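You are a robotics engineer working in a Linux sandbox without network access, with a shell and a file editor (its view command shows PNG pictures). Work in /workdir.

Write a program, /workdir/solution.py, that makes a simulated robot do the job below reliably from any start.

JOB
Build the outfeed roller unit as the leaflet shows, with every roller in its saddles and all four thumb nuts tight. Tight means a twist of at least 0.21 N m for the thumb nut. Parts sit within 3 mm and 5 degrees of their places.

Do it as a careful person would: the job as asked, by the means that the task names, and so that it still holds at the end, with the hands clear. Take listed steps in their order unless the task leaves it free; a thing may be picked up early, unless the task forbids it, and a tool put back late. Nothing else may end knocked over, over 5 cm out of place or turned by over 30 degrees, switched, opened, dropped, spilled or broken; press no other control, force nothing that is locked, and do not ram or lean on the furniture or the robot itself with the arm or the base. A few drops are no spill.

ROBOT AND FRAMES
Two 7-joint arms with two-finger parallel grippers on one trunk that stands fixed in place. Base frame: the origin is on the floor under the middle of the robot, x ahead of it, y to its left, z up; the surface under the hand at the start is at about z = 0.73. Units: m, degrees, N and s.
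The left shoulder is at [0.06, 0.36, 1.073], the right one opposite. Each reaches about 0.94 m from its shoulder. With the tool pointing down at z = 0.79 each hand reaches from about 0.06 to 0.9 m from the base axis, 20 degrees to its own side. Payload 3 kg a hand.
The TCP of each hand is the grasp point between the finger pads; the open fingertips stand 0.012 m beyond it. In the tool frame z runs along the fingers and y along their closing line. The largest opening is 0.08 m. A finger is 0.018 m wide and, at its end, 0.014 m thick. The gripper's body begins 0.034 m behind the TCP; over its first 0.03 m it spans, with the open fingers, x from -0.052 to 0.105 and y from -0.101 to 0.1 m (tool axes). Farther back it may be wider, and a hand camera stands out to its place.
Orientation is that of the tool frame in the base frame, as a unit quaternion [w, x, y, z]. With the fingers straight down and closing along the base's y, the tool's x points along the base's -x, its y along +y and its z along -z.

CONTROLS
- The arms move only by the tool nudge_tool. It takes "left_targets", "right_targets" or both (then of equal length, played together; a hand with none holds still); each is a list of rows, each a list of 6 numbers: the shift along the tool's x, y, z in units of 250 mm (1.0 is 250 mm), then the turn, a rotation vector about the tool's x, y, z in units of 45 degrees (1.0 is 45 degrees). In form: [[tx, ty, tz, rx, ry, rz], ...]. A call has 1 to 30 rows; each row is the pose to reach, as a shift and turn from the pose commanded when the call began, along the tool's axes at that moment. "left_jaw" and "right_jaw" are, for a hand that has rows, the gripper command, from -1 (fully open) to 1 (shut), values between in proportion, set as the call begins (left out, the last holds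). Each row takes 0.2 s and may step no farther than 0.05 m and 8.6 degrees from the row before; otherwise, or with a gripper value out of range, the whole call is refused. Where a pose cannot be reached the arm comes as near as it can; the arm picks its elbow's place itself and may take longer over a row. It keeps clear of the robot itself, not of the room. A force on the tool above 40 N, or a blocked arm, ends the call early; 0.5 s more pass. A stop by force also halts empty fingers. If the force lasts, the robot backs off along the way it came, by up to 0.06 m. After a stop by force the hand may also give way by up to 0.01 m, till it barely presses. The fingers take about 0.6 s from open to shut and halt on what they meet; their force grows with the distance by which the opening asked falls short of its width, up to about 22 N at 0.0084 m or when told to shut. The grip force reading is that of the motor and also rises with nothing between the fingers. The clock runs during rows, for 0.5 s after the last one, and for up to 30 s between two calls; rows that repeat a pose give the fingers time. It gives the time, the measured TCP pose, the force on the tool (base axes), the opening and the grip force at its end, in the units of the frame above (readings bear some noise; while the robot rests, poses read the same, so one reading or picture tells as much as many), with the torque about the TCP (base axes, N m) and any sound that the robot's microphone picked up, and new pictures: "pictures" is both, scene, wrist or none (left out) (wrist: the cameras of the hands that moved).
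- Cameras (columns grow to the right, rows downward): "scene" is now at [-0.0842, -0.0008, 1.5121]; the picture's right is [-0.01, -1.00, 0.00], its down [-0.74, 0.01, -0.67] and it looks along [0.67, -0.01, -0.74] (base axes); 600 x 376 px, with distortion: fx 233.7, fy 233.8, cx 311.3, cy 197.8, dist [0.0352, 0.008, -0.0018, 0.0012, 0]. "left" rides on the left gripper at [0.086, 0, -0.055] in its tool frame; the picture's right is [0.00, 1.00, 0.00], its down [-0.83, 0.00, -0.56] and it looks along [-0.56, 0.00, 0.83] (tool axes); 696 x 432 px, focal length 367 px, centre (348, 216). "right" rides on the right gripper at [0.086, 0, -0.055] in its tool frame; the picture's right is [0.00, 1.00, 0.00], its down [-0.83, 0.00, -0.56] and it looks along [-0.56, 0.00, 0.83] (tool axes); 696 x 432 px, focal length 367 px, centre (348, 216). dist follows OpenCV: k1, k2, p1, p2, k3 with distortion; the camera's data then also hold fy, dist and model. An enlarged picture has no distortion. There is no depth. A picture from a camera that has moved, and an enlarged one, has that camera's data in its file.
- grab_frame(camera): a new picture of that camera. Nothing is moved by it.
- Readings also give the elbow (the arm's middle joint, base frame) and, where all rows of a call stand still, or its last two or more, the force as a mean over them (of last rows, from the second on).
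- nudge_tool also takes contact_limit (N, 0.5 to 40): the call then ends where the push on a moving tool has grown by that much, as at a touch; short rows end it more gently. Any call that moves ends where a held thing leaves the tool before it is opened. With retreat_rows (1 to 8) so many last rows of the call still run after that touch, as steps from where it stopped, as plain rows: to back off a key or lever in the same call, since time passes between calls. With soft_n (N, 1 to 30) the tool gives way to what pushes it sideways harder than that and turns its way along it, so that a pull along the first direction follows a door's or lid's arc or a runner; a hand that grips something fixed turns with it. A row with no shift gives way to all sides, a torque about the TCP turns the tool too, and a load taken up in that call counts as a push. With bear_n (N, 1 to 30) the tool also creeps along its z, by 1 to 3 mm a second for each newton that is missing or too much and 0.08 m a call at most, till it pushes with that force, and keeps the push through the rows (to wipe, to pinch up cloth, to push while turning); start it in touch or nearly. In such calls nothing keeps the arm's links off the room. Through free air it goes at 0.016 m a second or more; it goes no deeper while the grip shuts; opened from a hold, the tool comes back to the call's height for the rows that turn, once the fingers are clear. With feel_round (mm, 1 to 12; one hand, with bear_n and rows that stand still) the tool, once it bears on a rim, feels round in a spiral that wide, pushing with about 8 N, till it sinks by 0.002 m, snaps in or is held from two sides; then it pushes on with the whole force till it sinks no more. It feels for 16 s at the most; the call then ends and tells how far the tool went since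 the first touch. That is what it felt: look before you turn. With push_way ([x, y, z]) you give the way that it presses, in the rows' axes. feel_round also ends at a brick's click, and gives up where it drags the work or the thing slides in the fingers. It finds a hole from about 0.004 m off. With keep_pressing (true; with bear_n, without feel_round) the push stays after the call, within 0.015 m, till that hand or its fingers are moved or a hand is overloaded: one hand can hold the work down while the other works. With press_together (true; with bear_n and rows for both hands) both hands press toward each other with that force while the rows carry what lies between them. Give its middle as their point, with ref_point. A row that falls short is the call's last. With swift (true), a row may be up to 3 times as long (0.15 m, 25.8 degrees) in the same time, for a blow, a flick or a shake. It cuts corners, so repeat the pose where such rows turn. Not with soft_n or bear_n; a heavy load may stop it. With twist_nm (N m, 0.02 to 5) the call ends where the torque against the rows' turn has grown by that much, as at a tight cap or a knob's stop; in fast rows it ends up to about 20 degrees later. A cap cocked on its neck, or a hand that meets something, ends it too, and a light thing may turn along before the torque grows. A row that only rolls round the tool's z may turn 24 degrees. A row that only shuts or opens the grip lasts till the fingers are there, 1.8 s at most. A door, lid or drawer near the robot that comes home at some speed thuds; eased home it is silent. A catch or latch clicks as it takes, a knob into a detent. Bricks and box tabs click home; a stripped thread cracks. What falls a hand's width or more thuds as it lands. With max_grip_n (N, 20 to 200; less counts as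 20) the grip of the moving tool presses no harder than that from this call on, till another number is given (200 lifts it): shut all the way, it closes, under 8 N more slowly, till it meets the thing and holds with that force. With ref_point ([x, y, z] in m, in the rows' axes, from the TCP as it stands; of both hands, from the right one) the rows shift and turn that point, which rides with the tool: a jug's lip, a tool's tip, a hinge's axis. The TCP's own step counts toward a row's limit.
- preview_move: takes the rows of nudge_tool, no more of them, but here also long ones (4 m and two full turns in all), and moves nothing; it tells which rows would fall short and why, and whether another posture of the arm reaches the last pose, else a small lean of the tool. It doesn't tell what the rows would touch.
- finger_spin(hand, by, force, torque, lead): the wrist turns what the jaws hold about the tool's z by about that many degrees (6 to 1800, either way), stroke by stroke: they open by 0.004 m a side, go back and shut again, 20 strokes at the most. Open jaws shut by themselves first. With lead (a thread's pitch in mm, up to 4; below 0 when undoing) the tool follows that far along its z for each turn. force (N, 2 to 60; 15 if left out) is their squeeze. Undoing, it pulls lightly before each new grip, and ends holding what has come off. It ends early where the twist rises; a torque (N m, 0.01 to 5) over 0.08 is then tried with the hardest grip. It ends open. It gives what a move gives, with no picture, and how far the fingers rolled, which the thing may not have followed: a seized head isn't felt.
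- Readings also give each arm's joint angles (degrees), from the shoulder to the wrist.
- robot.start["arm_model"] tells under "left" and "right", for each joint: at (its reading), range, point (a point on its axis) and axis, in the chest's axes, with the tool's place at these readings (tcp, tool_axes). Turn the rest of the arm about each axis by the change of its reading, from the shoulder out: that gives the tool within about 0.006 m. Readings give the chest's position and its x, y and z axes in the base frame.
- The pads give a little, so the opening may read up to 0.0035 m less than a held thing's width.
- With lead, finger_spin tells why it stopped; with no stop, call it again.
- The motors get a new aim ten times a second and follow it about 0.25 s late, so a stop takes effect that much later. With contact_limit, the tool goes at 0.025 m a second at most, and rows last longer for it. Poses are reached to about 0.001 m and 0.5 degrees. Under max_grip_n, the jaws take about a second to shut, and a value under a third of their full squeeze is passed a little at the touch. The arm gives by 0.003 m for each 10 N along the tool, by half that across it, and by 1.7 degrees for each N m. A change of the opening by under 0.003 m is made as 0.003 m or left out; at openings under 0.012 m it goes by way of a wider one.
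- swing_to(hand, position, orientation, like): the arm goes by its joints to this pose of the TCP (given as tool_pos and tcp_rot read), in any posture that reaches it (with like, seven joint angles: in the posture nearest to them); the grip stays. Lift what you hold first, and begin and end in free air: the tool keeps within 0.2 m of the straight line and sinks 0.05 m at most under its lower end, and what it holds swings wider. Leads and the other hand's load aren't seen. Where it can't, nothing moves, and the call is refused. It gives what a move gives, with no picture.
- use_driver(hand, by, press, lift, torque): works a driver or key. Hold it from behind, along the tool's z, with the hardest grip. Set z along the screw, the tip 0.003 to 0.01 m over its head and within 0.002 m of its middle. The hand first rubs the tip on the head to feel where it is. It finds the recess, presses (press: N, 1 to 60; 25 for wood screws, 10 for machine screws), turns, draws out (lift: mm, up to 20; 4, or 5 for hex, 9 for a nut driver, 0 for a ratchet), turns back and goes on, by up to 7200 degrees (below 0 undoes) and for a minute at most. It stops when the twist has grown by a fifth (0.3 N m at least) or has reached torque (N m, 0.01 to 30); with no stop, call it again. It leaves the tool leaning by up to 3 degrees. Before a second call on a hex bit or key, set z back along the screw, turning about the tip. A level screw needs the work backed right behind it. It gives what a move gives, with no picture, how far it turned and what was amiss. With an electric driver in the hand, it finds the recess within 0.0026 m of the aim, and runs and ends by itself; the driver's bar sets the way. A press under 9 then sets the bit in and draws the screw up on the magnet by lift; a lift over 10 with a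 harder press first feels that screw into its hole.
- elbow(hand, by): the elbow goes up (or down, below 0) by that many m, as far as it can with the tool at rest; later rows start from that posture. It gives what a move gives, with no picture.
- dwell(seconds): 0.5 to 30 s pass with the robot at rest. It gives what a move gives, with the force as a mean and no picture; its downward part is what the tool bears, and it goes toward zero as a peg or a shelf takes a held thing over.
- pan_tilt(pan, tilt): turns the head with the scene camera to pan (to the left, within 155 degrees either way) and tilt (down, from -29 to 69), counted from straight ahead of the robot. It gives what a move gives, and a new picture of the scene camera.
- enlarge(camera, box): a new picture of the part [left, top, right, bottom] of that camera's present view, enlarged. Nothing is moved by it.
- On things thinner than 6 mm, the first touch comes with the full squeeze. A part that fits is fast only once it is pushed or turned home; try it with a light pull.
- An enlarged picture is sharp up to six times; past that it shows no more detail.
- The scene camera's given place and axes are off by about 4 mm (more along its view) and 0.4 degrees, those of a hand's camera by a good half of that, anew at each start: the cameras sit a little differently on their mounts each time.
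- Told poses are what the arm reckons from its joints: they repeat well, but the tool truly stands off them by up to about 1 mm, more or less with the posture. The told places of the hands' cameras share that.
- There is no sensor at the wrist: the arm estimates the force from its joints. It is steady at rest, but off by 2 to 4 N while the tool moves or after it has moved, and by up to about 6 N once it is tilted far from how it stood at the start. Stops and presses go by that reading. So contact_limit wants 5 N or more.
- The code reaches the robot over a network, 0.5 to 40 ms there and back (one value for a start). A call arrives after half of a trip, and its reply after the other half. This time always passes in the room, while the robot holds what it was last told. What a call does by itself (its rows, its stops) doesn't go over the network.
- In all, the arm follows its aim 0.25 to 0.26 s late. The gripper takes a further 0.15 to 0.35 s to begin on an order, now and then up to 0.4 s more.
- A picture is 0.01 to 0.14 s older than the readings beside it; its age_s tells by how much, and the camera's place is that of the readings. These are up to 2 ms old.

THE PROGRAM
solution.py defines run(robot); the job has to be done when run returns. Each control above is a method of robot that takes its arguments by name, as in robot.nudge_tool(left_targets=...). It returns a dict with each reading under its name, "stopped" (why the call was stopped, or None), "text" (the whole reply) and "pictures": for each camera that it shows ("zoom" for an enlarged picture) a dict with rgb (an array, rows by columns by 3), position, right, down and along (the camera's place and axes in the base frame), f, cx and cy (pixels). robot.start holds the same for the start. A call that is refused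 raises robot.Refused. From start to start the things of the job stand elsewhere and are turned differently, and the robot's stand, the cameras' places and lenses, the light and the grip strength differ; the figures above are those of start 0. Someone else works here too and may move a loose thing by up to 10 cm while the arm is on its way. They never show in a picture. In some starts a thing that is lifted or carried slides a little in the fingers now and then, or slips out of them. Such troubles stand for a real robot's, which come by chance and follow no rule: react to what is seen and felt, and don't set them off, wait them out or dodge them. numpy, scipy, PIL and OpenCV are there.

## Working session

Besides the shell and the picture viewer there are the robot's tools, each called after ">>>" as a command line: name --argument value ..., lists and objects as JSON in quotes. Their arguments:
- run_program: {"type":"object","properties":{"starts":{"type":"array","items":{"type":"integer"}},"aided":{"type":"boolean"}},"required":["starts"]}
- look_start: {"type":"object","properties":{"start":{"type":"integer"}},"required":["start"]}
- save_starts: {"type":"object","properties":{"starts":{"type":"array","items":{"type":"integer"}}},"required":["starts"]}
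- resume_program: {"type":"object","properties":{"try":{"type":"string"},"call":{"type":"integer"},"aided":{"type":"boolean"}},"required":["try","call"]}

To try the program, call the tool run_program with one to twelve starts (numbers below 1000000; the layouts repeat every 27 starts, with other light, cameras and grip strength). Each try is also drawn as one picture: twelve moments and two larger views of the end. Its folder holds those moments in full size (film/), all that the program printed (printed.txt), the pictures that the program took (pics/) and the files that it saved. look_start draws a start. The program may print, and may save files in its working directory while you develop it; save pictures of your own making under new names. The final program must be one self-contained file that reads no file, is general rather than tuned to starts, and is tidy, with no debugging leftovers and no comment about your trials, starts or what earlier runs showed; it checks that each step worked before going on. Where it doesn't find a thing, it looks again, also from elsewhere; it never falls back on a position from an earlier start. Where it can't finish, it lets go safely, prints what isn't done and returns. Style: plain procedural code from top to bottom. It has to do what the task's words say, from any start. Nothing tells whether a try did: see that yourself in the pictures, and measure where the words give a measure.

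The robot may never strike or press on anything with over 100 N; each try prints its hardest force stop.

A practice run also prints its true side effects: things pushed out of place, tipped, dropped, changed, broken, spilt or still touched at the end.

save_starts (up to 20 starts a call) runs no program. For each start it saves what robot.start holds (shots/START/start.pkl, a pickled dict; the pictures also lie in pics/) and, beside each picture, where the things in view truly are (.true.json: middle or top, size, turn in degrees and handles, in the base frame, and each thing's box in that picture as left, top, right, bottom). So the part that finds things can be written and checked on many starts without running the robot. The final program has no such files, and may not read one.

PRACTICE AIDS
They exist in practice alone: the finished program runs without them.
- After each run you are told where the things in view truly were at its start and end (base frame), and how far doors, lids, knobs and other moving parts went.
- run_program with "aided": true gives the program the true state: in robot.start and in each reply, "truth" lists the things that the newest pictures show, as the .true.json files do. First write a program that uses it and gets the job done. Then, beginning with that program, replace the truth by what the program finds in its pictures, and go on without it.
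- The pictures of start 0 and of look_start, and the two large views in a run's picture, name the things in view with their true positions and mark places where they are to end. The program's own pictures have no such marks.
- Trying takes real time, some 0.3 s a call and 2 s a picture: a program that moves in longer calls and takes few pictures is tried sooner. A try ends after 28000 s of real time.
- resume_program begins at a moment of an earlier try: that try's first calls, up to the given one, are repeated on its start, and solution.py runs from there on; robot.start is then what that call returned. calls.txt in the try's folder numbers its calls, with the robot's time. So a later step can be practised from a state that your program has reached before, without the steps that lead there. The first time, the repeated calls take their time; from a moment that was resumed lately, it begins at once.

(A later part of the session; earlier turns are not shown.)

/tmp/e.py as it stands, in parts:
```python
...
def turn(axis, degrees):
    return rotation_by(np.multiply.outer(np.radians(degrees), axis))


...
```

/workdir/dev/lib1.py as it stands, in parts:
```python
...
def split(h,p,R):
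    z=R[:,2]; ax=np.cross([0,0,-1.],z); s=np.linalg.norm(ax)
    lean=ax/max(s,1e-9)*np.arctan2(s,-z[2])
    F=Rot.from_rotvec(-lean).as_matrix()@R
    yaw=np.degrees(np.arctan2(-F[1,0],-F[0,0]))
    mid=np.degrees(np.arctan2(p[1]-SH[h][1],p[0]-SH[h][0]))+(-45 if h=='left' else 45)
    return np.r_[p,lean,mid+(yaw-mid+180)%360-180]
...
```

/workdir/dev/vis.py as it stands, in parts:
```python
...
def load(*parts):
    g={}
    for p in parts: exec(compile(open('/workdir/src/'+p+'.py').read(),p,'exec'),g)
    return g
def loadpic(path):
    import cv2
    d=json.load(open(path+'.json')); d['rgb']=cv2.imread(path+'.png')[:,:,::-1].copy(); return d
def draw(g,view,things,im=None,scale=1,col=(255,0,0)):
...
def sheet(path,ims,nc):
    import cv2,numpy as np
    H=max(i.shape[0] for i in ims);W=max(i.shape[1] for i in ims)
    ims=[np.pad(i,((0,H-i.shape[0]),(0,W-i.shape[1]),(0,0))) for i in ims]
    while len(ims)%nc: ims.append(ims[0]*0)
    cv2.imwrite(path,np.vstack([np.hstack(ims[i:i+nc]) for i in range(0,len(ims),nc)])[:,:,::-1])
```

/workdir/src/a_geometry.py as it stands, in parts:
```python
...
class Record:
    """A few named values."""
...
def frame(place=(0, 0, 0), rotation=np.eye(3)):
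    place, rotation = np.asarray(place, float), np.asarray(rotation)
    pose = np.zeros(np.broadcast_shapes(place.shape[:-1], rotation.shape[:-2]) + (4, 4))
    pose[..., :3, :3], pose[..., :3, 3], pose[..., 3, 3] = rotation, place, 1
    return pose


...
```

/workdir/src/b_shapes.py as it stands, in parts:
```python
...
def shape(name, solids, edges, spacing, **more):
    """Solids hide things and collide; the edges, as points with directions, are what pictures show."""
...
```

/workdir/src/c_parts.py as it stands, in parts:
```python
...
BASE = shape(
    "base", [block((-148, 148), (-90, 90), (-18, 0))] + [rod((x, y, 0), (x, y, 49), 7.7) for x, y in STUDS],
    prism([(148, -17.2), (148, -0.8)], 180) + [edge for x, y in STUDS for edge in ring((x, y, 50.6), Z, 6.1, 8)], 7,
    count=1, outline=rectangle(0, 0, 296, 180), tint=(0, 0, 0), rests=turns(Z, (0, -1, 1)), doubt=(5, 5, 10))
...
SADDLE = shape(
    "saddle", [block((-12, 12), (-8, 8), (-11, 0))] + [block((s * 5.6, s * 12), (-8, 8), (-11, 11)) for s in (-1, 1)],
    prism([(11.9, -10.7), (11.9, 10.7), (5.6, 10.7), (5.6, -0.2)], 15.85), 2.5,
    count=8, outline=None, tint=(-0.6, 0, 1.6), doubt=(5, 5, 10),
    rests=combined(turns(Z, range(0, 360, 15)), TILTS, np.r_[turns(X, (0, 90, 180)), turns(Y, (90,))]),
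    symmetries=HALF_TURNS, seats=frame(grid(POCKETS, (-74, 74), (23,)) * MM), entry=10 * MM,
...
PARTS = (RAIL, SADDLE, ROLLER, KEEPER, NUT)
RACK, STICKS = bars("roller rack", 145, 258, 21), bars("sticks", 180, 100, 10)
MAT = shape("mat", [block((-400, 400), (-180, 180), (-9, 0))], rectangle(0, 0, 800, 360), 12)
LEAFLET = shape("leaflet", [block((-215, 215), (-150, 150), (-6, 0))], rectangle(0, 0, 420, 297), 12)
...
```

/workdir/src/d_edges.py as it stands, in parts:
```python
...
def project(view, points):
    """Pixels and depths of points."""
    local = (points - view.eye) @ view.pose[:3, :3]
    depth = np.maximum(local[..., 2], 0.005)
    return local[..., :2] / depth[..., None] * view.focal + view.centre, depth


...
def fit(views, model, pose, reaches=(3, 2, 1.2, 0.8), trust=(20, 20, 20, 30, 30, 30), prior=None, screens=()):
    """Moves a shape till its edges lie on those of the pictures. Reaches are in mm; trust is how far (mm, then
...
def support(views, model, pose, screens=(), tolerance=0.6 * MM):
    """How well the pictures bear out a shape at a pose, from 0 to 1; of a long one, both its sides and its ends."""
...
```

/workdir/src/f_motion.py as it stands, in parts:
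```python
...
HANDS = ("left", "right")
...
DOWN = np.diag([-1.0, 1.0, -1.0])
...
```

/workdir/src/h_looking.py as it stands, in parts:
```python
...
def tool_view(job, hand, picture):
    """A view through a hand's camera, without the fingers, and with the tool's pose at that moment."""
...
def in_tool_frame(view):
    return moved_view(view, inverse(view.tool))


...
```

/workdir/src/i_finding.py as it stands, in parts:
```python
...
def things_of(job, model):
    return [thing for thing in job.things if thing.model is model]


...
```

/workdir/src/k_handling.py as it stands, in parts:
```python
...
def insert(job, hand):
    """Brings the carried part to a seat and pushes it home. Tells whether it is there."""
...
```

>>> run_program --starts '[0,1,8]' --aided true

```text
start 0: the program ran to its end; ended at 765 s after 660 calls; force stops 0; side effects: none; picture: runs/011_start0/film.png
truly, at the start (base frame, m): side rail middle [0.531, 0.06, 0.756], turned -90.0 degrees; keeper strip middle [0.66, -0.252, 0.753], turned 0.0 degrees; side rail middle [0.805, 0.06, 0.756], turned -90.0 degrees; keeper strip middle [0.66, -0.307, 0.753], turned 0.0 degrees; nylon saddle middle [0.462, -0.239, 0.741], turned 62.0 degrees; nylon saddle middle [0.502, -0.153, 0.75], turned -85.0 degrees; nylon saddle middle [0.486, 0.129, 0.75], turned 84.0 degrees; nylon saddle middle [0.692, -0.355, 0.741], turned -169.0 degrees; nylon saddle middle [0.482, -0.04, 0.75], turned 102.0 degrees; nylon saddle middle [0.854, 0.052, 0.741], turned 93.0 degrees; nylon saddle middle [0.766, -0.179, 0.75], turned 81.0 degrees; nylon saddle middle [0.599, -0.181, 0.75], turned 25.0 degrees; steel roller middle [0.535, 0.341, 0.759], turned 0.0 degrees; steel roller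 middle [0.605, 0.341, 0.759], turned 0.0 degrees; steel roller middle [0.675, 0.341, 0.759], turned 0.0 degrees; steel roller middle [0.83, 0.37, 0.757], turned -77.0 degrees
truly, at the end (base frame, m): side rail middle [0.594, 0.061, 0.774], turned -90.0 degrees; keeper strip middle [0.518, -0.074, 0.743], turned 89.0 degrees; side rail middle [0.743, 0.061, 0.774], turned -90.0 degrees; keeper strip middle [0.794, -0.061, 0.743], turned 93.0 degrees; nylon saddle middle [0.594, -0.032, 0.78], turned 90.0 degrees; nylon saddle middle [0.743, 0.03, 0.78], turned 90.0 degrees; nylon saddle middle [0.594, 0.092, 0.78], turned 90.0 degrees; nylon saddle middle [0.595, 0.154, 0.78], turned 90.0 degrees; nylon saddle middle [0.594, 0.03, 0.78], turned -90.0 degrees; nylon saddle middle [0.743, 0.092, 0.78], turned 90.0 degrees; nylon saddle middle [0.743, 0.154, 0.78], turned 90.0 degrees; nylon saddle middle [0.742, -0.032, 0.78], turned 90.0 degrees; steel roller middle [0.668, 0.03, 0.785], turned 90.0 degrees; steel roller middle [0.669, -0.031, 0.785], turned -90.0 degrees; steel roller middle [0.669, 0.154, 0.785], turned 90.0 degrees; steel roller middle [0.668, 0.091, 0.785], turned -90.0 degrees

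start 1: the program ran to its end; ended at 198 s after 129 calls; force stops 0; side effects: none; picture: runs/011_start1/film.png
truly, at the start (base frame, m): side rail middle [0.431, 0.06, 0.756], turned -90.0 degrees; keeper strip middle [0.56, -0.252, 0.753], turned 0.0 degrees; side rail middle [0.705, 0.06, 0.756], turned -90.0 degrees; keeper strip middle [0.56, -0.307, 0.753], turned 0.0 degrees; nylon saddle middle [0.433, -0.116, 0.75], turned 122.0 degrees; nylon saddle middle [0.357, -0.138, 0.738], turned 133.0 degrees; nylon saddle middle [0.735, -0.242, 0.75], turned -149.0 degrees; nylon saddle middle [0.351, -0.015, 0.742], turned 92.0 degrees; nylon saddle middle [0.425, -0.19, 0.75], turned -13.0 degrees; nylon saddle middle [0.599, -0.212, 0.75], turned 87.0 degrees; nylon saddle middle [0.571, -0.133, 0.75], turned -93.0 degrees; nylon saddle middle [0.767, 0.058, 0.738], turned 73.0 degrees; steel roller middle [0.435, 0.341, 0.759], turned 0.0 degrees; steel roller middle [0.505, 0.341, 0.759], turned 0.0 degrees; steel roller middle [0.575, 0.341, 0.759], turned 0.0 degrees; steel roller middle [0.708, 0.331, 0.757], turned 24.0 degrees
truly, at the end (base frame, m): side rail middle [0.561, 0.236, 0.756], turned 2.0 degrees; keeper strip middle [0.56, -0.252, 0.753], turned 0.0 degrees; side rail middle [0.495, 0.059, 0.774], turned -90.0 degrees; keeper strip middle [0.56, -0.307, 0.753], turned 0.0 degrees; nylon saddle middle [0.433, -0.116, 0.75], turned 122.0 degrees; nylon saddle middle [0.357, -0.138, 0.738], turned 133.0 degrees; nylon saddle middle [0.735, -0.242, 0.75], turned -149.0 degrees; nylon saddle middle [0.351, -0.015, 0.742], turned 92.0 degrees; nylon saddle middle [0.425, -0.19, 0.75], turned -13.0 degrees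; nylon saddle middle [0.599, -0.212, 0.75], turned 87.0 degrees; nylon saddle middle [0.571, -0.133, 0.75], turned -93.0 degrees; nylon saddle middle [0.767, 0.058, 0.738], turned 73.0 degrees; steel roller middle [0.435, 0.341, 0.759], turned 0.0 degrees; steel roller middle [0.505, 0.341, 0.759], turned 0.0 degrees; steel roller middle [0.575, 0.341, 0.759], turned 0.0 degrees; steel roller middle [0.708, 0.331, 0.757], turned 24.0 degrees

start 8: the program ran to its end; ended at 828 s after 636 calls; force stops 0; side effects: none; picture: runs/011_start8/film.png
truly, at the start (base frame, m): side rail middle [0.481, -0.04, 0.756], turned -90.0 degrees; keeper strip middle [0.61, -0.352, 0.753], turned 0.0 degrees; side rail middle [0.755, -0.04, 0.756], turned -90.0 degrees; keeper strip middle [0.61, -0.407, 0.753], turned 0.0 degrees; nylon saddle middle [0.415, -0.244, 0.741], turned -75.0 degrees; nylon saddle middle [0.504, -0.269, 0.75], turned 160.0 degrees; nylon saddle middle [0.464, -0.218, 0.75], turned -119.0 degrees; nylon saddle middle [0.617, -0.303, 0.75], turned -159.0 degrees; nylon saddle middle [0.674, -0.463, 0.742], turned 82.0 degrees; nylon saddle middle [0.433, -0.001, 0.75], turned 101.0 degrees; nylon saddle middle [0.708, -0.224, 0.75], turned -179.0 degrees; nylon saddle middle [0.659, -0.224, 0.75], turned -61.0 degrees; steel roller middle [0.485, 0.241, 0.759], turned 0.0 degrees; steel roller middle [0.555, 0.241, 0.759], turned 0.0 degrees; steel roller middle [0.625, 0.241, 0.759], turned 0.0 degrees; steel roller middle [0.695, 0.241, 0.759], turned 0.0 degrees
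truly, at the end (base frame, m): side rail middle [0.691, -0.038, 0.774], turned -90.0 degrees; keeper strip middle [0.61, -0.352, 0.753], turned 0.0 degrees; side rail middle [0.543, -0.037, 0.774], turned -91.0 degrees; keeper strip middle [0.61, -0.407, 0.753], turned 0.0 degrees; nylon saddle middle [0.415, -0.244, 0.741], turned -75.0 degrees; nylon saddle middle [0.692, -0.007, 0.78], turned 89.0 degrees; nylon saddle middle [0.543, -0.006, 0.78], turned -91.0 degrees; nylon saddle middle [0.691, -0.069, 0.78], turned 90.0 degrees; nylon saddle middle [0.544, 0.056, 0.78], turned -91.0 degrees; nylon saddle middle [0.542, -0.129, 0.78], turned -91.0 degrees; nylon saddle middle [0.691, -0.131, 0.78], turned -91.0 degrees; nylon saddle middle [0.542, -0.067, 0.78], turned -91.0 degrees; steel roller middle [0.485, 0.241, 0.759], turned 0.0 degrees; steel roller middle [0.555, 0.241, 0.759], turned 0.0 degrees; steel roller middle [0.625, 0.241, 0.759], turned 0.0 degrees; steel roller middle [0.695, 0.241, 0.759], turned 0.0 degrees
```

```bash
cd /workdir; grep -v '^ *$' runs/011_start1/printed.txt | cut -c1-230; grep -v '^ *$' runs/011_start0/printed.txt | cut -c1-200 | head -70
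```

```text
[62 c55 p45]    move left True err [1.6 0.4 0.9] [-0.1  0.1  0.2] goal [ 578 -126  993] lean 9 [38.6, 33.2, 8.4, 83.0, -14.5, 64.6, -84.6]
[71 c74 p61] survey True [('sid', [72, 61]), ('sad', [62, 63, 64, 66, 64, 74, 69, 58]), ('rol', [63, 61, 60, 55]), ('kee', [75, 74]), ('thu', [71, 70, 73, 72]), ('bas', [68]), ('mat', [77]), ('rol', [70]), ('sti', [89]), ('lea', [
[71 c74 p61] == side rail try 0 at [430  59 755] up [-0. -0.  1.] real 129
[111 c79 p63]  found True seat None sup 0.76 moved [ 0.6 -0.   0.9] terr [-0.3 -0.5  0.6]
[111 c79 p63]  grip right c2.1 w26+25 lean 8 held [ 0.8 -0.   2.1]
[117 c83 p63]  take right
[117 c84 p64]   load True w25.7 sup 0.76 d [-0.2  0.   0.4] [-0.6 -0.4 -0.3]
[118 c86 p65]   load True w25.7 sup 0.83 d [-0.1 -0.   0.1] [-0.2 -0.1  0. ]
[118 c86 p65]   unit False [0. 0. 0.] [0.0, 0.0, 0.0]
[118 c86 p65]  insert False
[129 c94 p67]   unit True [ 0.3 -0.8  0.6] [0.05, 0.09, -0.03]
[129 c94 p67]  found False seat None sup 0.27 moved [0. 0. 0.] terr [-2.7 -0.7 16.1]
[129 c94 p67]  set_down None
[129 c94 p67] == side rail try 0 at [704  59 755] up [-0. -0.  1.] real 155
[142 c98 p69]  found True seat None sup 0.77 moved [-0.   0.   0.8] terr [-0.6 -0.1 -0.2]
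[142 c98 p69]  grip right c2.3 w26+25 lean 8 held [-0.8 -0.   2.1]
[148 c102 p69]  take right
[148 c103 p70]   load True w25.7 sup 0.74 d [-0.4  0.2 -0.9] [ 0.3 -0.2 -0.2]
[150 c105 p71]   load True w25.7 sup 0.77 d [-0.  -0.   0.1] [-0.2 -0.1  0.1]
[150 c105 p71]   unit True [-0.2  0.1 -0.5] [0.08, 0.02, 0.02]
[151 c107 p72]   load True w25.7 sup 0.73 d [-0.1  0.   0. ] [-0.  -0.1 -0.1]
[151 c107 p72]   unit True [0.1 0.1 0.1] [0.02, 0.03, -0.0]
[155 c109 p73]   load True w25.7 sup 0.74 d [ 0.2  0.  -0.1] [-0.2 -0.1  0.1]
[155 c109 p73]  insert True
[159 c115 p75]   unit True [-0.2 -0.3 -0. ] [0.01, -0.03, 0.06]
[159 c115 p75]  found True seat 1 sup 0.56 moved [-0.8 -0.1 -0.5] terr [-1.6  0.1 -0.3]
[189 c128 p81]  added side rail [561 235 755] 0.79 terr [ 0.2 -0.6 -0.1]
[189 c128 p81]  search None
[189 c128 p81] == side rail try 0 at [561 235 755] up [-0.  0.  1.] real 181
[189 c128 p81]  grip None
[189 c128 p81]  take None
[189 c128 p81] == side rail try 1 at [561 235 755] up [-0.  0.  1.] real 181
[189 c128 p81]  grip None
[189 c128 p81]  take None
[189 c128 p81] == side rail try 2 at [561 235 755] up [-0.  0.  1.] real 181
[189 c128 p81]  grip None
[189 c128 p81]  take None
[189 c128 p81] == side rail try 3 at [561 235 755] up [-0.  0.  1.] real 181
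[189 c128 p81]  grip None
[189 c128 p81]  take None
[189 c128 p81] == side rail try 4 at [561 235 755] up [-0.  0.  1.] real 181
[189 c128 p81]  grip None
[189 c128 p81]  take None
[189 c128 p81] == side rail try 5 at [561 235 755] up [-0.  0.  1.] real 181
[189 c128 p81]  grip None
[189 c128 p81]  take None
[189 c128 p81] == side rail try 6 at [561 235 755] up [-0.  0.  1.] real 181
[189 c128 p81]  grip None
[189 c128 p81]  take None
[189 c128 p81] == side rail try 7 at [561 235 755] up [-0.  0.  1.] real 181
[189 c128 p81]  grip None
[189 c128 p81]  take None
[189 c128 p81] == side rail try 8 at [561 235 755] up [-0.  0.  1.] real 181
[189 c128 p81]  grip None
[189 c128 p81]  take None
[189 c128 p81] == side rail try 9 at [561 235 755] up [-0.  0.  1.] real 181
[189 c128 p81]  grip None
[189 c128 p81]  take None
[189 c128 p81] == side rail try 10 at [561 235 755] up [-0.  0.  1.] real 182
[189 c128 p81]  grip None
[189 c128 p81]  take None
[189 c128 p81] == side rail try 11 at [561 235 755] up [-0.  0.  1.] real 182
[189 c128 p81]  grip None
[189 c128 p81]  take None
[189 c128 p81] == side rail try 12 at [561 235 755] up [-0.  0.  1.] real 182
[189 c128 p81]  grip None
[189 c128 p81]  take None
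[189 c128 p81] == side rail try 13 at [561 235 755] up [-0.  0.  1.] real 182
[189 c128 p81]  grip None
[189 c128 p81]  take None
[189 c128 p81] == side rail try 14 at [561 235 755] up [-0.  0.  1.] real 182
[189 c128 p81]  grip None
[189 c128 p81]  take None
[189 c128 p81] == side rail try 15 at [561 235 755] up [-0.  0.  1.] real 182
[189 c128 p81]  grip None
[189 c128 p81]  take None
[198 c129 p81]    move right True err [ 2.4 -1.6 -0.1] [ 0.1 -0.1  0.2] goal [ 350 -500 1050] lean 0 [-9.4, -41.5, -15.9, 158.3, -11.7, 62.5, -16.2]
{'side rail': 1, 'saddle': 8, 'roller': 4, 'keeper strip': 2, 'thumb nut': 4}
[198 c129 p81] END real 184
[76 c74 p61] survey True [('sid', [78, 77]), ('sad', [75, 70, 75, 75, 75, 70, 79, 76]), ('rol', [70, 70, 65, 66]), ('kee', [84, 81]), ('thu', [73, 75, 74, 75]), ('bas', [75]), ('mat', [78]), ('rol', [
[76 c74 p61] == side rail try 0 at [530  59 756] up [ 0. -0.  1.] real 86
[111 c79 p63]  found True seat None sup 0.81 moved [-0.2  0.1  0.9] terr [-0.5  0.   1. ]
[111 c79 p63]  grip right c2.1 w26+25 lean 8 held [ 0.8 -0.   2.1]
[117 c83 p63]  take right
[117 c84 p64]   load True w25.8 sup 0.81 d [-0.5 -0.1  0.9] [-0.4 -0.3  0.1]
[119 c86 p65]   load True w25.8 sup 0.86 d [-0.1 -0.   0.1] [ 0.  -0.1  0. ]
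[119 c86 p65]   unit True [-0.2 -0.3  0.2] [-0.02, -0.03, -0.0]
[120 c88 p66]   load True w25.8 sup 0.74 d [-0.6  0.   0.4] [-0.  -0.4 -0.2]
[120 c88 p66]   unit True [-0.   0.1 -0. ] [-0.0, -0.02, -0.0]
[123 c90 p67]   load True w25.8 sup 0.75 d [ 0.1 -0.  -0.1] [ 0.2 -0.7 -0.1]
[123 c90 p67]  insert True
[128 c96 p69]   unit True [ 0.  -0.3 -0.1] [-0.02, 0.01, 0.01]
[128 c96 p69]  found True seat 1 sup 0.71 moved [-0.3 -0.1 -0.3] terr [-0.5  0.5 -0.2]
[128 c96 p69] == side rail try 0 at [804  59 756] up [ 0. -0.  1.] real 104
[137 c101 p71]  found True seat None sup 0.84 moved [0.6 0.4 0.8] terr [0.2 0.3 1.1]
[137 c101 p71]  grip left c6.3 w26+17 lean 7 held [-0.8 -0.   2.1]
[144 c105 p71]  take left
[144 c106 p72]   load True w25.8 sup 0.80 d [-1.6  0.   0.3] [-0.5 -0.5  0.2]
[146 c108 p73]   load True w25.8 sup 0.79 d [-0.1 -0.3  0.1] [-0.  -0.1  0.4]
[146 c108 p73]   unit True [ 0.4 -0.8  0.8] [-0.23, -0.21, 0.09]
[147 c110 p74]   load True w25.8 sup 0.78 d [ 0.   0.2 -0. ] [-0.1  0.1 -0.3]
[147 c110 p74]   unit True [ 0.3 -0.2  0.3] [-0.02, 0.0, -0.15]
[150 c112 p75]   load True w25.8 sup 0.76 d [ 0.   0.2 -0. ] [ 0.1 -0.2 -0.2]
[150 c112 p75]  insert True
[156 c118 p77]   unit True [1.2 0.2 1.1] [0.24, -0.25, -0.02]
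[156 c118 p77]  found True seat 0 sup 0.42 moved [ 0.4 -0.4  1.6] terr [ 1.3 -0.4  2.8]
[156 c118 p77] == saddle try 0 at [481 -40 749] up [-0. -0.  1.] real 118
[161 c122 p79]  found True seat None sup 0.78 moved [1.4 0.1 0.8] terr [1.1 0.1 0.5]
[161 c122 p79]  grip left c2.8 w24+25 lean 2 held [-0. -0. 15.]
[167 c126 p79]  take left
[167 c127 p80]   load True w23.4 sup 0.77 d [-1.3  0.  -0.8] [-0.   1.2  0.5]
[172 c129 p81]   load True w23.4 sup 0.71 d [-1.  -0.1  0.9] [-1.  -0.3 -1.3]
[172 c129 p81]   unit True [-1.8 -0.1 -1.2] [0.04, 0.61, 0.23]
[174 c131 p82]   load True w23.4 sup 0.77 d [ 0.4  0.1 -0.2] [0.9 0.1 0.7]
[174 c131 p82]   unit True [-0.1 -0.   0.1] [-0.02, 0.14, -0.02]
[176 c133 p83]   load True w23.4 sup 0.55 d [ 0.2  0.1 -0.3] [-2.2  0.5 -0.2]
[176 c133 p83]  insert True
[181 c139 p85]   unit True [-0.4  0.3  0.2] [0.11, -0.23, 0.26]
[181 c139 p85]  found True seat 3 sup 0.76 moved [-0.2 -0.3  0.6] terr [ 0.3 -0.6  1.1]
[181 c139 p85] == saddle try 0 at [485 129 750] up [-0.  0.  1.] real 132
[191 c141 p85]    move right True err [ 2.9 -0.8 -0.1] [ 0.2 -0.4 -0.1] goal [515 171 855] lean 1 [29.4, 43.9, 24.0, 90.6, -22.3, 49.2, -112.1]
[193 c144 p87]  found True seat None sup 0.76 moved [-0.4 -0.2 -0.5] terr [-0.6 -0.2 -0.5]
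[193 c144 p87]  grip right c2.5 w24+25 lean 1 held [-0. -0. 15.]
[198 c148 p87]  take right
[198 c149 p88]   load True w23.4 sup 0.72 d [-0.3  0.3 -0.4] [-1.6  0.6 -0.2]
[200 c151 p89]   load True w23.4 sup 0.70 d [ 0.1 -0.1 -0.1] [-1.4  0.3 -1.6]
[200 c151 p89]   unit True [-0.  -0.2 -0.2] [0.05, -0.44, -0.53]
[202 c153 p90]   load True w23.4 sup 0.67 d [ 0.3 -0.1  0. ] [ 0.5 -1.3  0.2]
[202 c153 p90]   unit True [0.1 0.5 0.4] [-0.2, -0.25, 0.14]
[204 c155 p91]   load True w23.4 sup 0.53 d [-0.5  0.4  0.1] [0.9 1.  0.5]
[204 c155 p91]  insert True
[209 c161 p93]   unit True [0.2 0.9 0.1] [-0.19, 0.07, 0.04]
[209 c161 p93]  found True seat 5 sup 0.78 moved [0.6 0.6 0.5] terr [0.  0.2 0.5]
[209 c161 p93] == saddle try 0 at [ 501 -153  749] up [0. 0. 1.] real 147
[216 c162 p93]    move right True err [-1.5  0.8  1.8] [-0.1 -0.1 -0.1] goal [ 350 -500 1050] lean 0 [-28.4, -41.3, 2.6, 159.1, 1.9, 62.1, -27.2]
[220 c163 p93]    move left True err [-1.4 -0.8  2.4] [-0.3  0.2 -0.1] goal [ 472 -110  854] lean 0 [70.2, 32.0, -22.4, 110.1, 18.4, 41.2, 41.7]
[221 c166 p95]  found True seat None sup 0.85 moved [ 0.4 -0.3  1.3] terr [-0.  -0.4  0.8]
[221 c166 p95]  grip left c3.0 w24+25 lean 2 held [-0.  -0.  12.5]
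[232 c170 p95]  take left
[232 c171 p96]   load True w23.4 sup 0.76 d [ 0.5 -0.   0.2] [0.6 4.5 0.3]
[238 c173 p97]   load True w23.4 sup 0.69 d [-0.4 -0.   0.7] [-0.2 -0.2 -0.6]
[238 c173 p97]   unit True [ 0.7 -0.9 -0.2] [0.2, 0.98, -0.0]
[239 c175 p98]   load True w23.4 sup 0.78 d [ 0.5  0.  -0.6] [-1.   0.5 -0.5]
[239 c175 p98]   unit True [-0.1 -0.2  1.1] [0.07, 0.58, 0.09]
[241 c177 p99]   load True w23.4 sup 0.57 d [ 0.4  0.1 -0.4] [-1.   0.2  0.2]
[241 c177 p99]  insert True
[246 c183 p101]   unit True [-0.2 -0.4  0.1] [0.07, 0.13, -0.01]
[246 c183 p101]  found True seat 2 sup 0.73 moved [ 0.3  0.  -0.1] terr [ 0.1 -0.3  0.9]
[246 c183 p101] == saddle try 0 at [853  51 740] up [-0.  0.  1.] real 164
```

```bash
cd /workdir; f() { grep -v '^ *$' runs/$1/printed.txt | grep -v -E 'load True.*sup 0\.[6-9]|unit True|move .* True| take (l|r)|insert True' | cut -c1-170; }; f 011_start0 | sed -n '22,150p' | awk '!/grip None|take None/'
```

```text
[221 c166 p95]  grip left c3.0 w24+25 lean 2 held [-0.  -0.  12.5]
[241 c177 p99]   load True w23.4 sup 0.57 d [ 0.4  0.1 -0.4] [-1.   0.2  0.2]
[246 c183 p101]  found True seat 2 sup 0.73 moved [ 0.3  0.  -0.1] terr [ 0.1 -0.3  0.9]
[246 c183 p101] == saddle try 0 at [853  51 740] up [-0.  0.  1.] real 164
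[255 c187 p103]  found True seat None sup 0.82 moved [1.6 0.2 1.7] terr [ 1.4 -0.1  1.5]
[255 c187 p103]  grip left c8.7 w24+25 lean 30 held [-4. -0. 15.]
[265 c197 p106]    STOP nudge_tool stopped in row 2 (left hand): the force on the tool changed by as much as was asked; the commanded pose now lies on the row's line, as 
[266 c197 p106]    move left False err [0.1 0.3 7.5] [ 0.1 -0.1  0.1] goal [740  90 798] lean 31 [27.8, 46.8, -9.7, 99.2, -39.7, 7.5, -118.0]
[275 c209 p111]  found True seat 4 sup 0.77 moved [ 1.2 -0.5  1. ] terr [0.8 0.1 1.1]
[275 c209 p111] == saddle try 0 at [ 461 -239  741] up [ 0. -0.  1.] real 178
[286 c214 p113]  found True seat None sup 0.80 moved [ 0.1 -0.   0.2] terr [-0.4 -0.   0.1]
[286 c214 p113]  grip right c4.8 w16+25 lean 1 held [ 0.  -0.  12.5]
[299 c225 p117]   load True w15.7 sup 0.50 d [-0.5  0.6  0.3] [ 0.8 -2.3  1.6]
[304 c231 p119]  found True seat 1 sup 0.79 moved [ 0.7  0.1 -0.1] terr [-0.5  0.   0.2]
[304 c231 p119] == saddle try 0 at [ 691 -354  740] up [-0.  0.  1.] real 193
[309 c235 p121]  found True seat None sup 0.82 moved [ 0.8  0.4 -0.3] terr [ 0.6  0.8 -0.7]
[309 c235 p121]  grip right c5.2 w16+17 lean 0 held [ 0. -0. 15.]
[322 c246 p125]   load True w15.7 sup 0.47 d [-6.   0.6  3.5] [ 0.2 -2.5  2.4]
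[325 c250 p126]    STOP nudge_tool stopped in row 3 (right hand): the force on the tool changed by as much as was asked; the commanded pose now lies on the row's line, as
[327 c250 p126]    move right False err [ 0.6 -0.1  7.3] [-0.   0.2  0.3] goal [742 -38 797] lean 6 [8.9, 58.4, 21.9, 72.3, -16.8, 50.8, -59.4]
[327 c251 p127]   load True w15.7 sup 0.54 d [ 0.   0.  -1.5] [ 0.1 -6.2 -0.3]
[329 c255 p128]    STOP nudge_tool stopped in row 3 (right hand): the force on the tool changed by as much as was asked; the commanded pose now lies on the row's line, as
[331 c255 p128]    move right False err [-0.1  0.1  8. ] [ 0.  -0.2  0.2] goal [743 -33 795] lean 1 [13.5, 59.3, 18.2, 68.6, -20.1, 54.7, -55.1]
[331 c256 p129]   load True w15.7 sup 0.59 d [ 0.8 -0.1 -4.7] [-0.2 16.2 -0.9]
[337 c261 p131]   load True w15.7 sup 0.36 d [-4.  0. -4.] [ -0.1 -11.7   0.1]
[339 c264 p132]  insert False
[348 c272 p134]  found True seat None sup 0.75 moved [ 0.4  1.3 -2.5] terr [-0.3 -0.6  0.2]
[348 c272 p134]  set_down None
[348 c272 p134] == saddle try 0 at [ 765 -179  749] up [-0.  0.  1.] real 224
[353 c276 p136]  found True seat None sup 0.82 moved [ 0.1  0.6 -0.5] terr [-0.4  0.4 -0.6]
[353 c276 p136]  grip right c4.8 w16+25 lean 1 held [ 0.  -0.  12.5]
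[373 c296 p143]    STOP nudge_tool stopped in row 4 (right hand): the force on the tool changed by as much as was asked; the commanded pose now lies on the row's line, as
[375 c296 p143]    move right False err [ 0.6  0.3 11.3] [ 0.   0.1 -0.1] goal [594 154 790] lean 2 [29.4, 58.1, 21.2, 71.9, -23.3, 55.6, -33.9]
[382 c305 p147]  insert False
[391 c313 p149]  found True seat None sup 0.80 moved [-1.2  2.6 -3.9] terr [-0.4  1.3 -1.2]
[391 c313 p149]  set_down None
[391 c313 p149] == saddle try 0 at [ 598 -181  749] up [0. 0. 1.] real 254
[397 c317 p151]  found True seat None sup 0.82 moved [0.1 0.2 0. ] terr [-0.2  0.1 -0.3]
[397 c317 p151]  grip right c5.0 w16+25 lean 0 held [ 0. -0. 15.]
[409 c328 p155]   load True w15.7 sup 0.52 d [ 0.   0.3 -0.3] [ 0.6 -1.   1.1]
[414 c334 p157]  found True seat 0 sup 0.69 moved [ 0.6 -0.1 -0.9] terr [-0.5  0.1 -1. ]
[414 c334 p157] == saddle try 1 at [684 -18 768] up [-0. -0.  1.] real 267
[418 c338 p159]  found True seat None sup 0.76 moved [-0.3  0.3 -0.4] terr [-0.6 -0.2 -0.2]
[418 c338 p159]  grip right c4.8 w16+25 lean 1 held [ 0.  -0.  12.5]
[427 c348 p162]    STOP nudge_tool stopped in row 3 (right hand): the force on the tool changed by as much as was asked; the commanded pose now lies on the row's line, as
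[429 c348 p162]    move right False err [ 1.   0.8 10.2] [0.3 0.2 0.1] goal [593 153 791] lean 3 [28.4, 55.5, 20.9, 77.8, -24.4, 48.1, -31.4]
[431 c353 p164]    STOP nudge_tool stopped in row 2 (right hand): the force on the tool changed by as much as was asked; the commanded pose now lies on the row's line, as
[433 c353 p164]    move right False err [-0.   0.7 10. ] [-0.  -0.1 -0. ] goal [594 153 791] lean 3 [28.8, 55.6, 20.6, 77.3, -24.0, 48.9, -30.8]
[435 c357 p166]  insert False
[439 c359 p166]    STOP nudge_tool stopped in row 3 (right hand): the force on the tool changed by as much as was asked; the commanded pose now lies on the row's line, as
[441 c359 p166]    move right False err [0.4 0.1 3.1] [-0.2  0.3 -0.2] goal [517  85 758] lean 0 [12.2, 50.5, 34.0, 102.1, -41.3, 40.9, -108.0]
[445 c365 p168]  found True seat None sup 0.78 moved [-1.5  0.3 -1.3] terr [-1.1 -0.2 -0. ]
[445 c365 p168]  set_down None
[445 c365 p168] == saddle try 1 at [656  96 766] up [ 0. -0.  1.] real 288
[450 c369 p170]  found True seat None sup 0.80 moved [ 0.1 -0.4  0.7] terr [-0.3  0.9 -0.6]
[450 c369 p170]  grip right c5.4 w16+25 lean 7 held [ 4. -0. 15.]
[469 c389 p177]    STOP nudge_tool stopped in row 2 (right hand): the force on the tool changed by as much as was asked; the commanded pose now lies on the row's line, as
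[470 c389 p177]    move right False err [-0.   0.3 11.7] [-0.  -0.1 -0.3] goal [594 160 791] lean 10 [35.9, 61.0, 16.3, 63.6, -24.9, 64.4, -32.4]
[472 c394 p179]    STOP nudge_tool stopped in row 2 (right hand): the force on the tool changed by as much as was asked; the commanded pose now lies on the row's line, as
[474 c394 p179]    move right False err [ 0.1 -0.1 11.1] [0.  0.2 0.2] goal [593 160 791] lean 9 [35.6, 60.6, 16.5, 64.5, -24.4, 63.7, -32.6]
[477 c399 p181]    STOP nudge_tool stopped in row 2 (right hand): the force on the tool changed by as much as was asked; the commanded pose now lies on the row's line, as
[478 c399 p181]    move right False err [ 0.4  0.1 12.2] [ 0.   0.1 -0.1] goal [593 161 791] lean 9 [35.7, 60.7, 16.3, 64.0, -24.3, 63.9, -32.7]
[484 c406 p184]  insert False
[487 c408 p184]    STOP nudge_tool stopped in row 2 (right hand): the force on the tool changed by as much as was asked; the commanded pose now lies on the row's line, as
[489 c408 p184]    move right False err [-0.3  0.6  6.9] [0.2 0.1 0. ] goal [659  87 777] lean 2 [16.8, 63.6, 29.9, 68.3, -29.6, 57.0, -112.9]
[493 c414 p186]  found True seat None sup 0.81 moved [ 0.   0.6 -6.8] terr [-0.8 -0.3 -0.3]
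[493 c414 p186]  set_down None
[493 c414 p186] == saddle try 2 at [517  84 750] up [-0. -0.  1.] real 320
[507 c419 p188]  found True seat None sup 0.82 moved [ 1.   0.  -0.3] terr [-0.2 -0.2 -0.3]
[507 c419 p188]  grip left c5.0 w16+25 lean 2 held [ 0.  -0.  12.5]
[523 c434 p193]    STOP nudge_tool stopped in row 3 (left hand): the force on the tool changed by as much as was asked; the commanded pose now lies on the row's line, as 
[524 c434 p193]    move left False err [-0.1 -0.   6.7] [-0.   0.3 -0.1] goal [594 157 794] lean 5 [38.1, 30.9, -15.9, 122.0, 7.5, 28.2, -69.7]
[524 c435 p194]   load True w15.7 sup 0.54 d [ 0.9 -0.1 -0.5] [-0.6  0.5 -0.1]
[527 c439 p195]    STOP nudge_tool stopped in row 3 (left hand): the force on the tool changed by as much as was asked; the commanded pose now lies on the row's line, as 
[529 c439 p195]    move left False err [ 1.2 -0.2  9.5] [-0.1 -0.6 -0. ] goal [595 154 791] lean 3 [35.8, 30.8, -13.6, 122.0, 8.9, 26.9, -70.7]
[529 c440 p196]   load True w15.7 sup 0.57 d [-1.  -0.1  0.5] [ 0.3 -0.6 -0.1]
[532 c444 p197]    STOP nudge_tool stopped in row 3 (left hand): the force on the tool changed by as much as was asked; the commanded pose now lies on the row's line, as 
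[534 c444 p197]    move left False err [0.7 0.  1.1] [-0.1  0.  -0.1] goal [594 153 790] lean 3 [34.3, 31.8, -12.1, 121.5, 8.5, 27.0, -71.7]
[540 c451 p200]  found True seat 7 sup 0.77 moved [0.6 1.6 0.1] terr [ 0.3 -0.1  0.4]
[540 c451 p200] == saddle try 2 at [660  87 767] up [0. 0. 1.] real 351
[545 c455 p202]  found True seat None sup 0.78 moved [ 1.2 -0.5 -0.3] terr [ 0.3 -0.8 -0.6]
[545 c455 p202]  grip left c5.7 w16+25 lean 7 held [-4.  -0.  12.5]
[563 c472 p208]  found True seat 6 sup 0.71 moved [-0.7 -0.4 -0.4] terr [ 0.1 -0.9  0.1]
[563 c472 p208] == roller try 0 at [605 340 759] up [-0.  0.  1.] real 366
[567 c476 p210]  found True seat None sup 0.83 moved [0.2 0.5 0.9] terr [0.6 0.3 0.9]
[567 c476 p210]  grip left c1.9 w36+25 lean 9 held [ 0.  -0.   5.5]
[586 c493 p216]  found True seat 0 sup 0.60 moved [ 0.5 -0.4 -0.4] terr [ 0.6 -0.6  0.9]
[586 c493 p216] == roller try 0 at [675 341 759] up [-0.  0.  1.] real 380
[592 c497 p218]  found True seat None sup 0.79 moved [-0.1  0.4  0.7] terr [0.6 0.4 0.8]
[592 c497 p218]  grip left c1.7 w36+25 lean 1 held [ 0. -0.  3.]
[609 c514 p224]  found True seat 3 sup 0.65 moved [-0.8  0.1  0.8] terr [-0.5  0.4  0.8]
[609 c514 p224] == roller try 0 at [535 340 759] up [ 0. -0.  1.] real 399
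[615 c518 p226]  found True seat None sup 0.80 moved [0.5 0.6 0.4] terr [0.6 0.3 0.5]
[615 c518 p226]  grip left c1.8 w36+25 lean 7 held [-0. -0.  3.]
[633 c535 p232]  found True seat 1 sup 0.66 moved [ 0.8 -0.1  1. ] terr [0.5 0.1 0.7]
[633 c535 p232] == roller try 0 at [831 370 756] up [0. 0. 1.] real 415
[638 c539 p234]  found True seat None sup 0.64 moved [-0.7 -0.5  0.2] terr [ 0.6 -0.2 -0.5]
[638 c539 p234]  grip left c1.8 w36+25 lean 8 held [ 0. -0.  3.]
[656 c556 p240]  found True seat 2 sup 0.70 moved [-0.  -0.2  0.4] terr [ 0.3 -0.2  0.4]
[656 c556 p240] == keeper strip try 0 at [ 659 -307  752] up [-0.  0.  1.] real 431
[664 c561 p242]  found True seat None sup 0.78 moved [ 0.1 -0.1  0.2] terr [-0.6 -0.1  0.1]
[664 c561 p242]  grip right c2.2 w22+25 lean 1 held [-62.  -0.   8.]
[675 c571 p245]    STOP nudge_tool stopped in row 2 (right hand): the force on the tool changed by as much as was asked; the commanded pose now lies on the row's line, as
[677 c571 p245]    move right False err [ 0.5  1.4 18.1] [-0.2  0.1  0.2] goal [594   0 801] lean 1 [-1.8, 45.5, 39.3, 103.4, -40.0, 45.2, -31.3]
[679 c576 p247]    STOP nudge_tool stopped in row 2 (right hand): the force on the tool changed by as much as was asked; the commanded pose now lies on the row's line, as
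[681 c576 p247]    move right False err [ 0.4  1.8 18.2] [-0.1  0.2  0.2] goal [594   0 801] lean 1 [-1.4, 45.2, 38.9, 103.6, -40.1, 44.7, -31.0]
[683 c581 p249]    STOP nudge_tool stopped in row 2 (right hand): the force on the tool changed by as much as was asked; the commanded pose now lies on the row's line, as
[685 c581 p249]    move right False err [ 0.1  0.2 18.2] [ 0.1 -0.1 -0.2] goal [594   0 801] lean 2 [-1.4, 44.6, 38.3, 104.5, -40.5, 43.2, -30.3]
[686 c586 p251]    STOP nudge_tool stopped in row 2 (right hand): the force on the tool changed by as much as was asked; the commanded pose now lies on the row's line, as
[688 c586 p251]    move right False err [ 0.6  0.5 18.4] [ 0.  -0.5  0.2] goal [593   0 801] lean 3 [-1.0, 44.0, 37.8, 105.5, -41.3, 41.6, -29.9]
[690 c591 p253]    STOP nudge_tool stopped in row 2 (right hand): the force on the tool changed by as much as was asked; the commanded pose now lies on the row's line, as
[692 c591 p253]    move right False err [ 0.4  0.7 18.5] [-0.   0.3  0.1] goal [593   0 801] lean 4 [-0.8, 43.9, 37.5, 105.5, -41.1, 41.4, -29.9]
[697 c598 p256]  insert False
[707 c606 p258]  found True seat None sup 0.82 moved [-0.2  0.3 -2.7] terr [-0.3  0.1  0.2]
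[707 c606 p258]  set_down None
[707 c606 p258] == keeper strip try 0 at [ 659 -252  753] up [ 0. -0.  1.] real 468
[712 c610 p260]  found True seat None sup 0.79 moved [-0.1  0.1  0.3] terr [-0.6  0.1  0.3]
[712 c610 p260]  grip right c2.1 w22+25 lean 3 held [-62.   -0.    5.5]
[723 c620 p263]    STOP nudge_tool stopped in row 2 (right hand): the force on the tool changed by as much as was asked; the commanded pose now lies on the row's line, as
[725 c620 p263]    move right False err [ 0.6 -1.3 16.8] [-0.2  0.2  0.1] goal [594   0 798] lean 2 [-0.2, 44.4, 36.7, 104.5, -38.5, 42.7, -32.4]
[731 c630 p267]    STOP nudge_tool stopped in row 2 (right hand): the force on the tool changed by as much as was asked; the commanded pose now lies on the row's line, as
[734 c630 p267]    move right False err [-0.4  0.8 13.9] [ 0.2 -0.1  0.3] goal [594  -2 799] lean 12 [-7.2, 45.8, 40.4, 109.5, -35.0, 31.1, -37.5]
[740 c640 p271]    STOP nudge_tool stopped in row 2 (right hand): the force on the tool changed by as much as was asked; the commanded pose now lies on the row's line, as
[742 c640 p271]    move right False err [ 1.  -0.5 16.2] [-0.1 -0.1  0.2] goal [593  -1 800] lean 16 [-9.6, 46.1, 41.7, 111.4, -33.7, 27.1, -39.8]
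[747 c647 p274]  insert False
[756 c655 p276]  found True seat None sup 0.64 moved [-0.1  1.9 -5.5] terr [0.1 2.8 0.2]
[756 c655 p276]  set_down None
[756 c655 p276] == keeper strip try 1 at [793 -60 743] up [0.  0.1 1. ] real 514
```

```bash
cd /workdir; ls runs/011_start0/pics | sed -n '1,8p;245,256p'; ls runs/011_start0/pics/*.png | wc -l; cat dev/tile.py
```

```text
000_left.json
000_left.png
000_right.json
000_right.png
000_scene.json
000_scene.png
002_zoom.json
002_zoom.png
271_right.json
271_right.png
274_right.json
274_right.png
276_right.json
276_right.png
279_right.json
279_right.png
281_right.json
281_right.png
284_right.json
284_right.png
278
import sys,cv2,numpy as np
out=sys.argv[1]; nc=int(sys.argv[2]); fs=sys.argv[3:]
ims=[]
for f in fs:
    im=cv2.imread(f); 
    s=min(696/im.shape[1],432/im.shape[0])
    if abs(s-1)>1e-3: im=cv2.resize(im,None,fx=s,fy=s,interpolation=cv2.INTER_AREA if s<1 else cv2.INTER_CUBIC)
    c=np.zeros((432,696,3),np.uint8); c[:im.shape[0],:im.shape[1]]=im[:432,:696]
    cv2.putText(c,f.split('/')[-1][:-4],(5,15),0,.5,(0,0,255),1); ims.append(c)
while len(ims)%nc: ims.append(ims[0]*0)
cv2.imwrite(out,np.vstack([np.hstack(ims[i:i+nc]) for i in range(0,len(ims),nc)]))
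```

```bash
cd /workdir/runs/011_start0/pics; ls | grep -E '^(24[0-9]|25[0-2]|56[5-9]|57[0-3]).*png'; python3 /workdir/dev/tile.py /workdir/v/a.png 2 $(ls 24[2-9]_right.png 25[01]_right.png | head -4) $(ls 57[0-2]_right.png | head -2)
```

```text
241_right.png
247_right.png
249_right.png
251_right.png
565_left.png
567_left.png
569_left.png
571_left.pngls: cannot access '57[0-2]_right.png': No such file or directory
```

View /workdir/v/a.png

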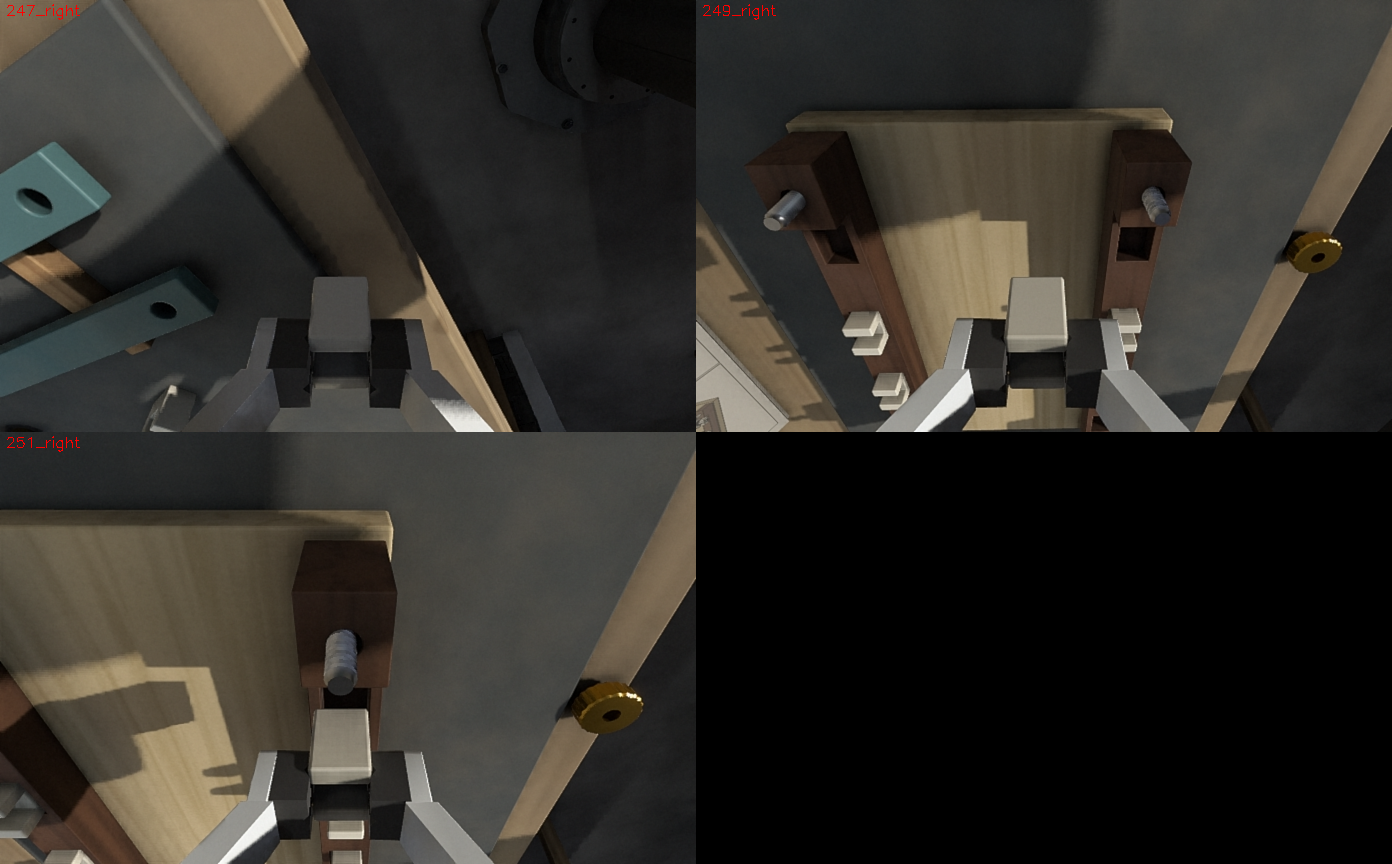

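```bash
cd /workdir; cat > dev/rl.py <<'E'
import sys; sys.path.insert(0,'/workdir/dev')
from d10 import *
import cv2
np.set_printoptions(precision=2,suppress=True,linewidth=200)
MODELS = {m.name: m for m in (*PARTS, BASE, MAT, RACK, STICKS, LEAFLET)}
def state(run,call):
    st=pickle.load(open(f'/workdir/runs/{run}/states.pkl','rb')); k=max([c for c in st if c<=call] or [min(st)]); d=pickle.loads(st[k])
    job=Record(**d); job.load=None; job.readings={h+'_grip_width':.08 for h in HANDS}
    job.things=[Record(**{**t,'model':MODELS[t['model']]}) for t in d['things']]; job.base=things_of(job,BASE)[0]
    job.lenses={h:Record(**{**l,'open':cv2.imdecode(l['open'],0)}) for h,l in d['lenses'].items()}
    return job
def pics(run): return sorted((int(os.path.basename(f).split('_')[0]),f[:-4]) for f in glob.glob(f'/workdir/runs/{run}/pics/*.png'))
def getview(job,run,n,w=.08):
    f=[f for k,f in pics(run) if k==n][0]; h=f.split('_')[-1]; job.readings[h+'_grip_width']=w
    p=loadpic(f); v=tool_view(job,h,p); v.rgb=p['rgb']; v.hand=h; return v
def crop(v,things,at,half=70,scale=4,gamma=.6,mask=True):
    im=(255*(v.rgb/255.)**gamma).astype(np.uint8)
    if mask: im=np.where(v.open[...,None]>0,im,im//2+np.uint8([0,0,50]))
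    im=cv2.resize(im,None,fx=scale,fy=scale,interpolation=cv2.INTER_CUBIC)
    for (m,p),col in zip(things,[(255,0,0),(0,255,0),(0,255,255)]*9): im=draw(g,v,[(m,p)],im,scale,col)
    c=project(v,np.asarray(at))[0]; x,y=(np.clip(c,half,np.array(v.open.shape[::-1])-half)*scale).astype(int); h=half*scale
    return im[y-h:y+h,x-h:x+h]
def mm(v): return np.round(np.asarray(v)*1e3,1)
def rv(R): return np.round(Rotation.from_matrix(R).as_rotvec(degrees=True),2)
E
cat > /tmp/q.py <<'E'
from rl import *
run='011_start0'; job=state(run,240)
held=frame((0,0,.015),DOWN); ims=[]
for n in (247,249,251):
    v=in_tool_frame(getview(job,run,n,.0157))
    f=fit([v],SADDLE,held,(2,1.2,.8,.5,.3),(3,.7,3,3,8,3)); print(mm(f[:3,3]),rv(f[:3,:3]@DOWN),support([v],SADDLE,f,(),.0003))
    ims.append(crop(v,[(SADDLE,held),(SADDLE,f)],held[:3,3]-.004*Z,75,3))
for n,_ in pics(run):
    if 128<n<137:
        held=frame((0,0,.015),DOWN@turn(Z,90))
        v=in_tool_frame(getview(job,run,n,.0234))
        f=fit([v],SADDLE,held,(2,1.2,.8,.5,.3),(3,.7,3,3,8,3)); print(n,mm(f[:3,3]),support([v],SADDLE,f,(),.0003))
        ims.append(crop(v,[(SADDLE,held),(SADDLE,f)],held[:3,3]-.004*Z,75,3))
sheet('/workdir/v/a.png',ims[:3]+ims[-3:],3)
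E
PYTHONPATH=dev python3 /tmp/q.py
```

```text
Traceback (most recent call last):
  File "/tmp/q.py", line 1, in <module>
    from rl import *
  File "/workdir/dev/rl.py", line 2, in <module>
    from d10 import *
  File "/workdir/dev/d10.py", line 5, in <module>
    for f in sorted(glob.glob('/workdir/src/*.py')): exec(compile(open(f).read(),f,'exec'),g)
                                                     ~~~~^^^^^^^^^^^^^^^^^^^^^^^^^^^^^^^^^^^^
  File "/workdir/src/a_geometry.py", line 3, in <module>
    import cv2
ModuleNotFoundError: No module named 'cv2'
```

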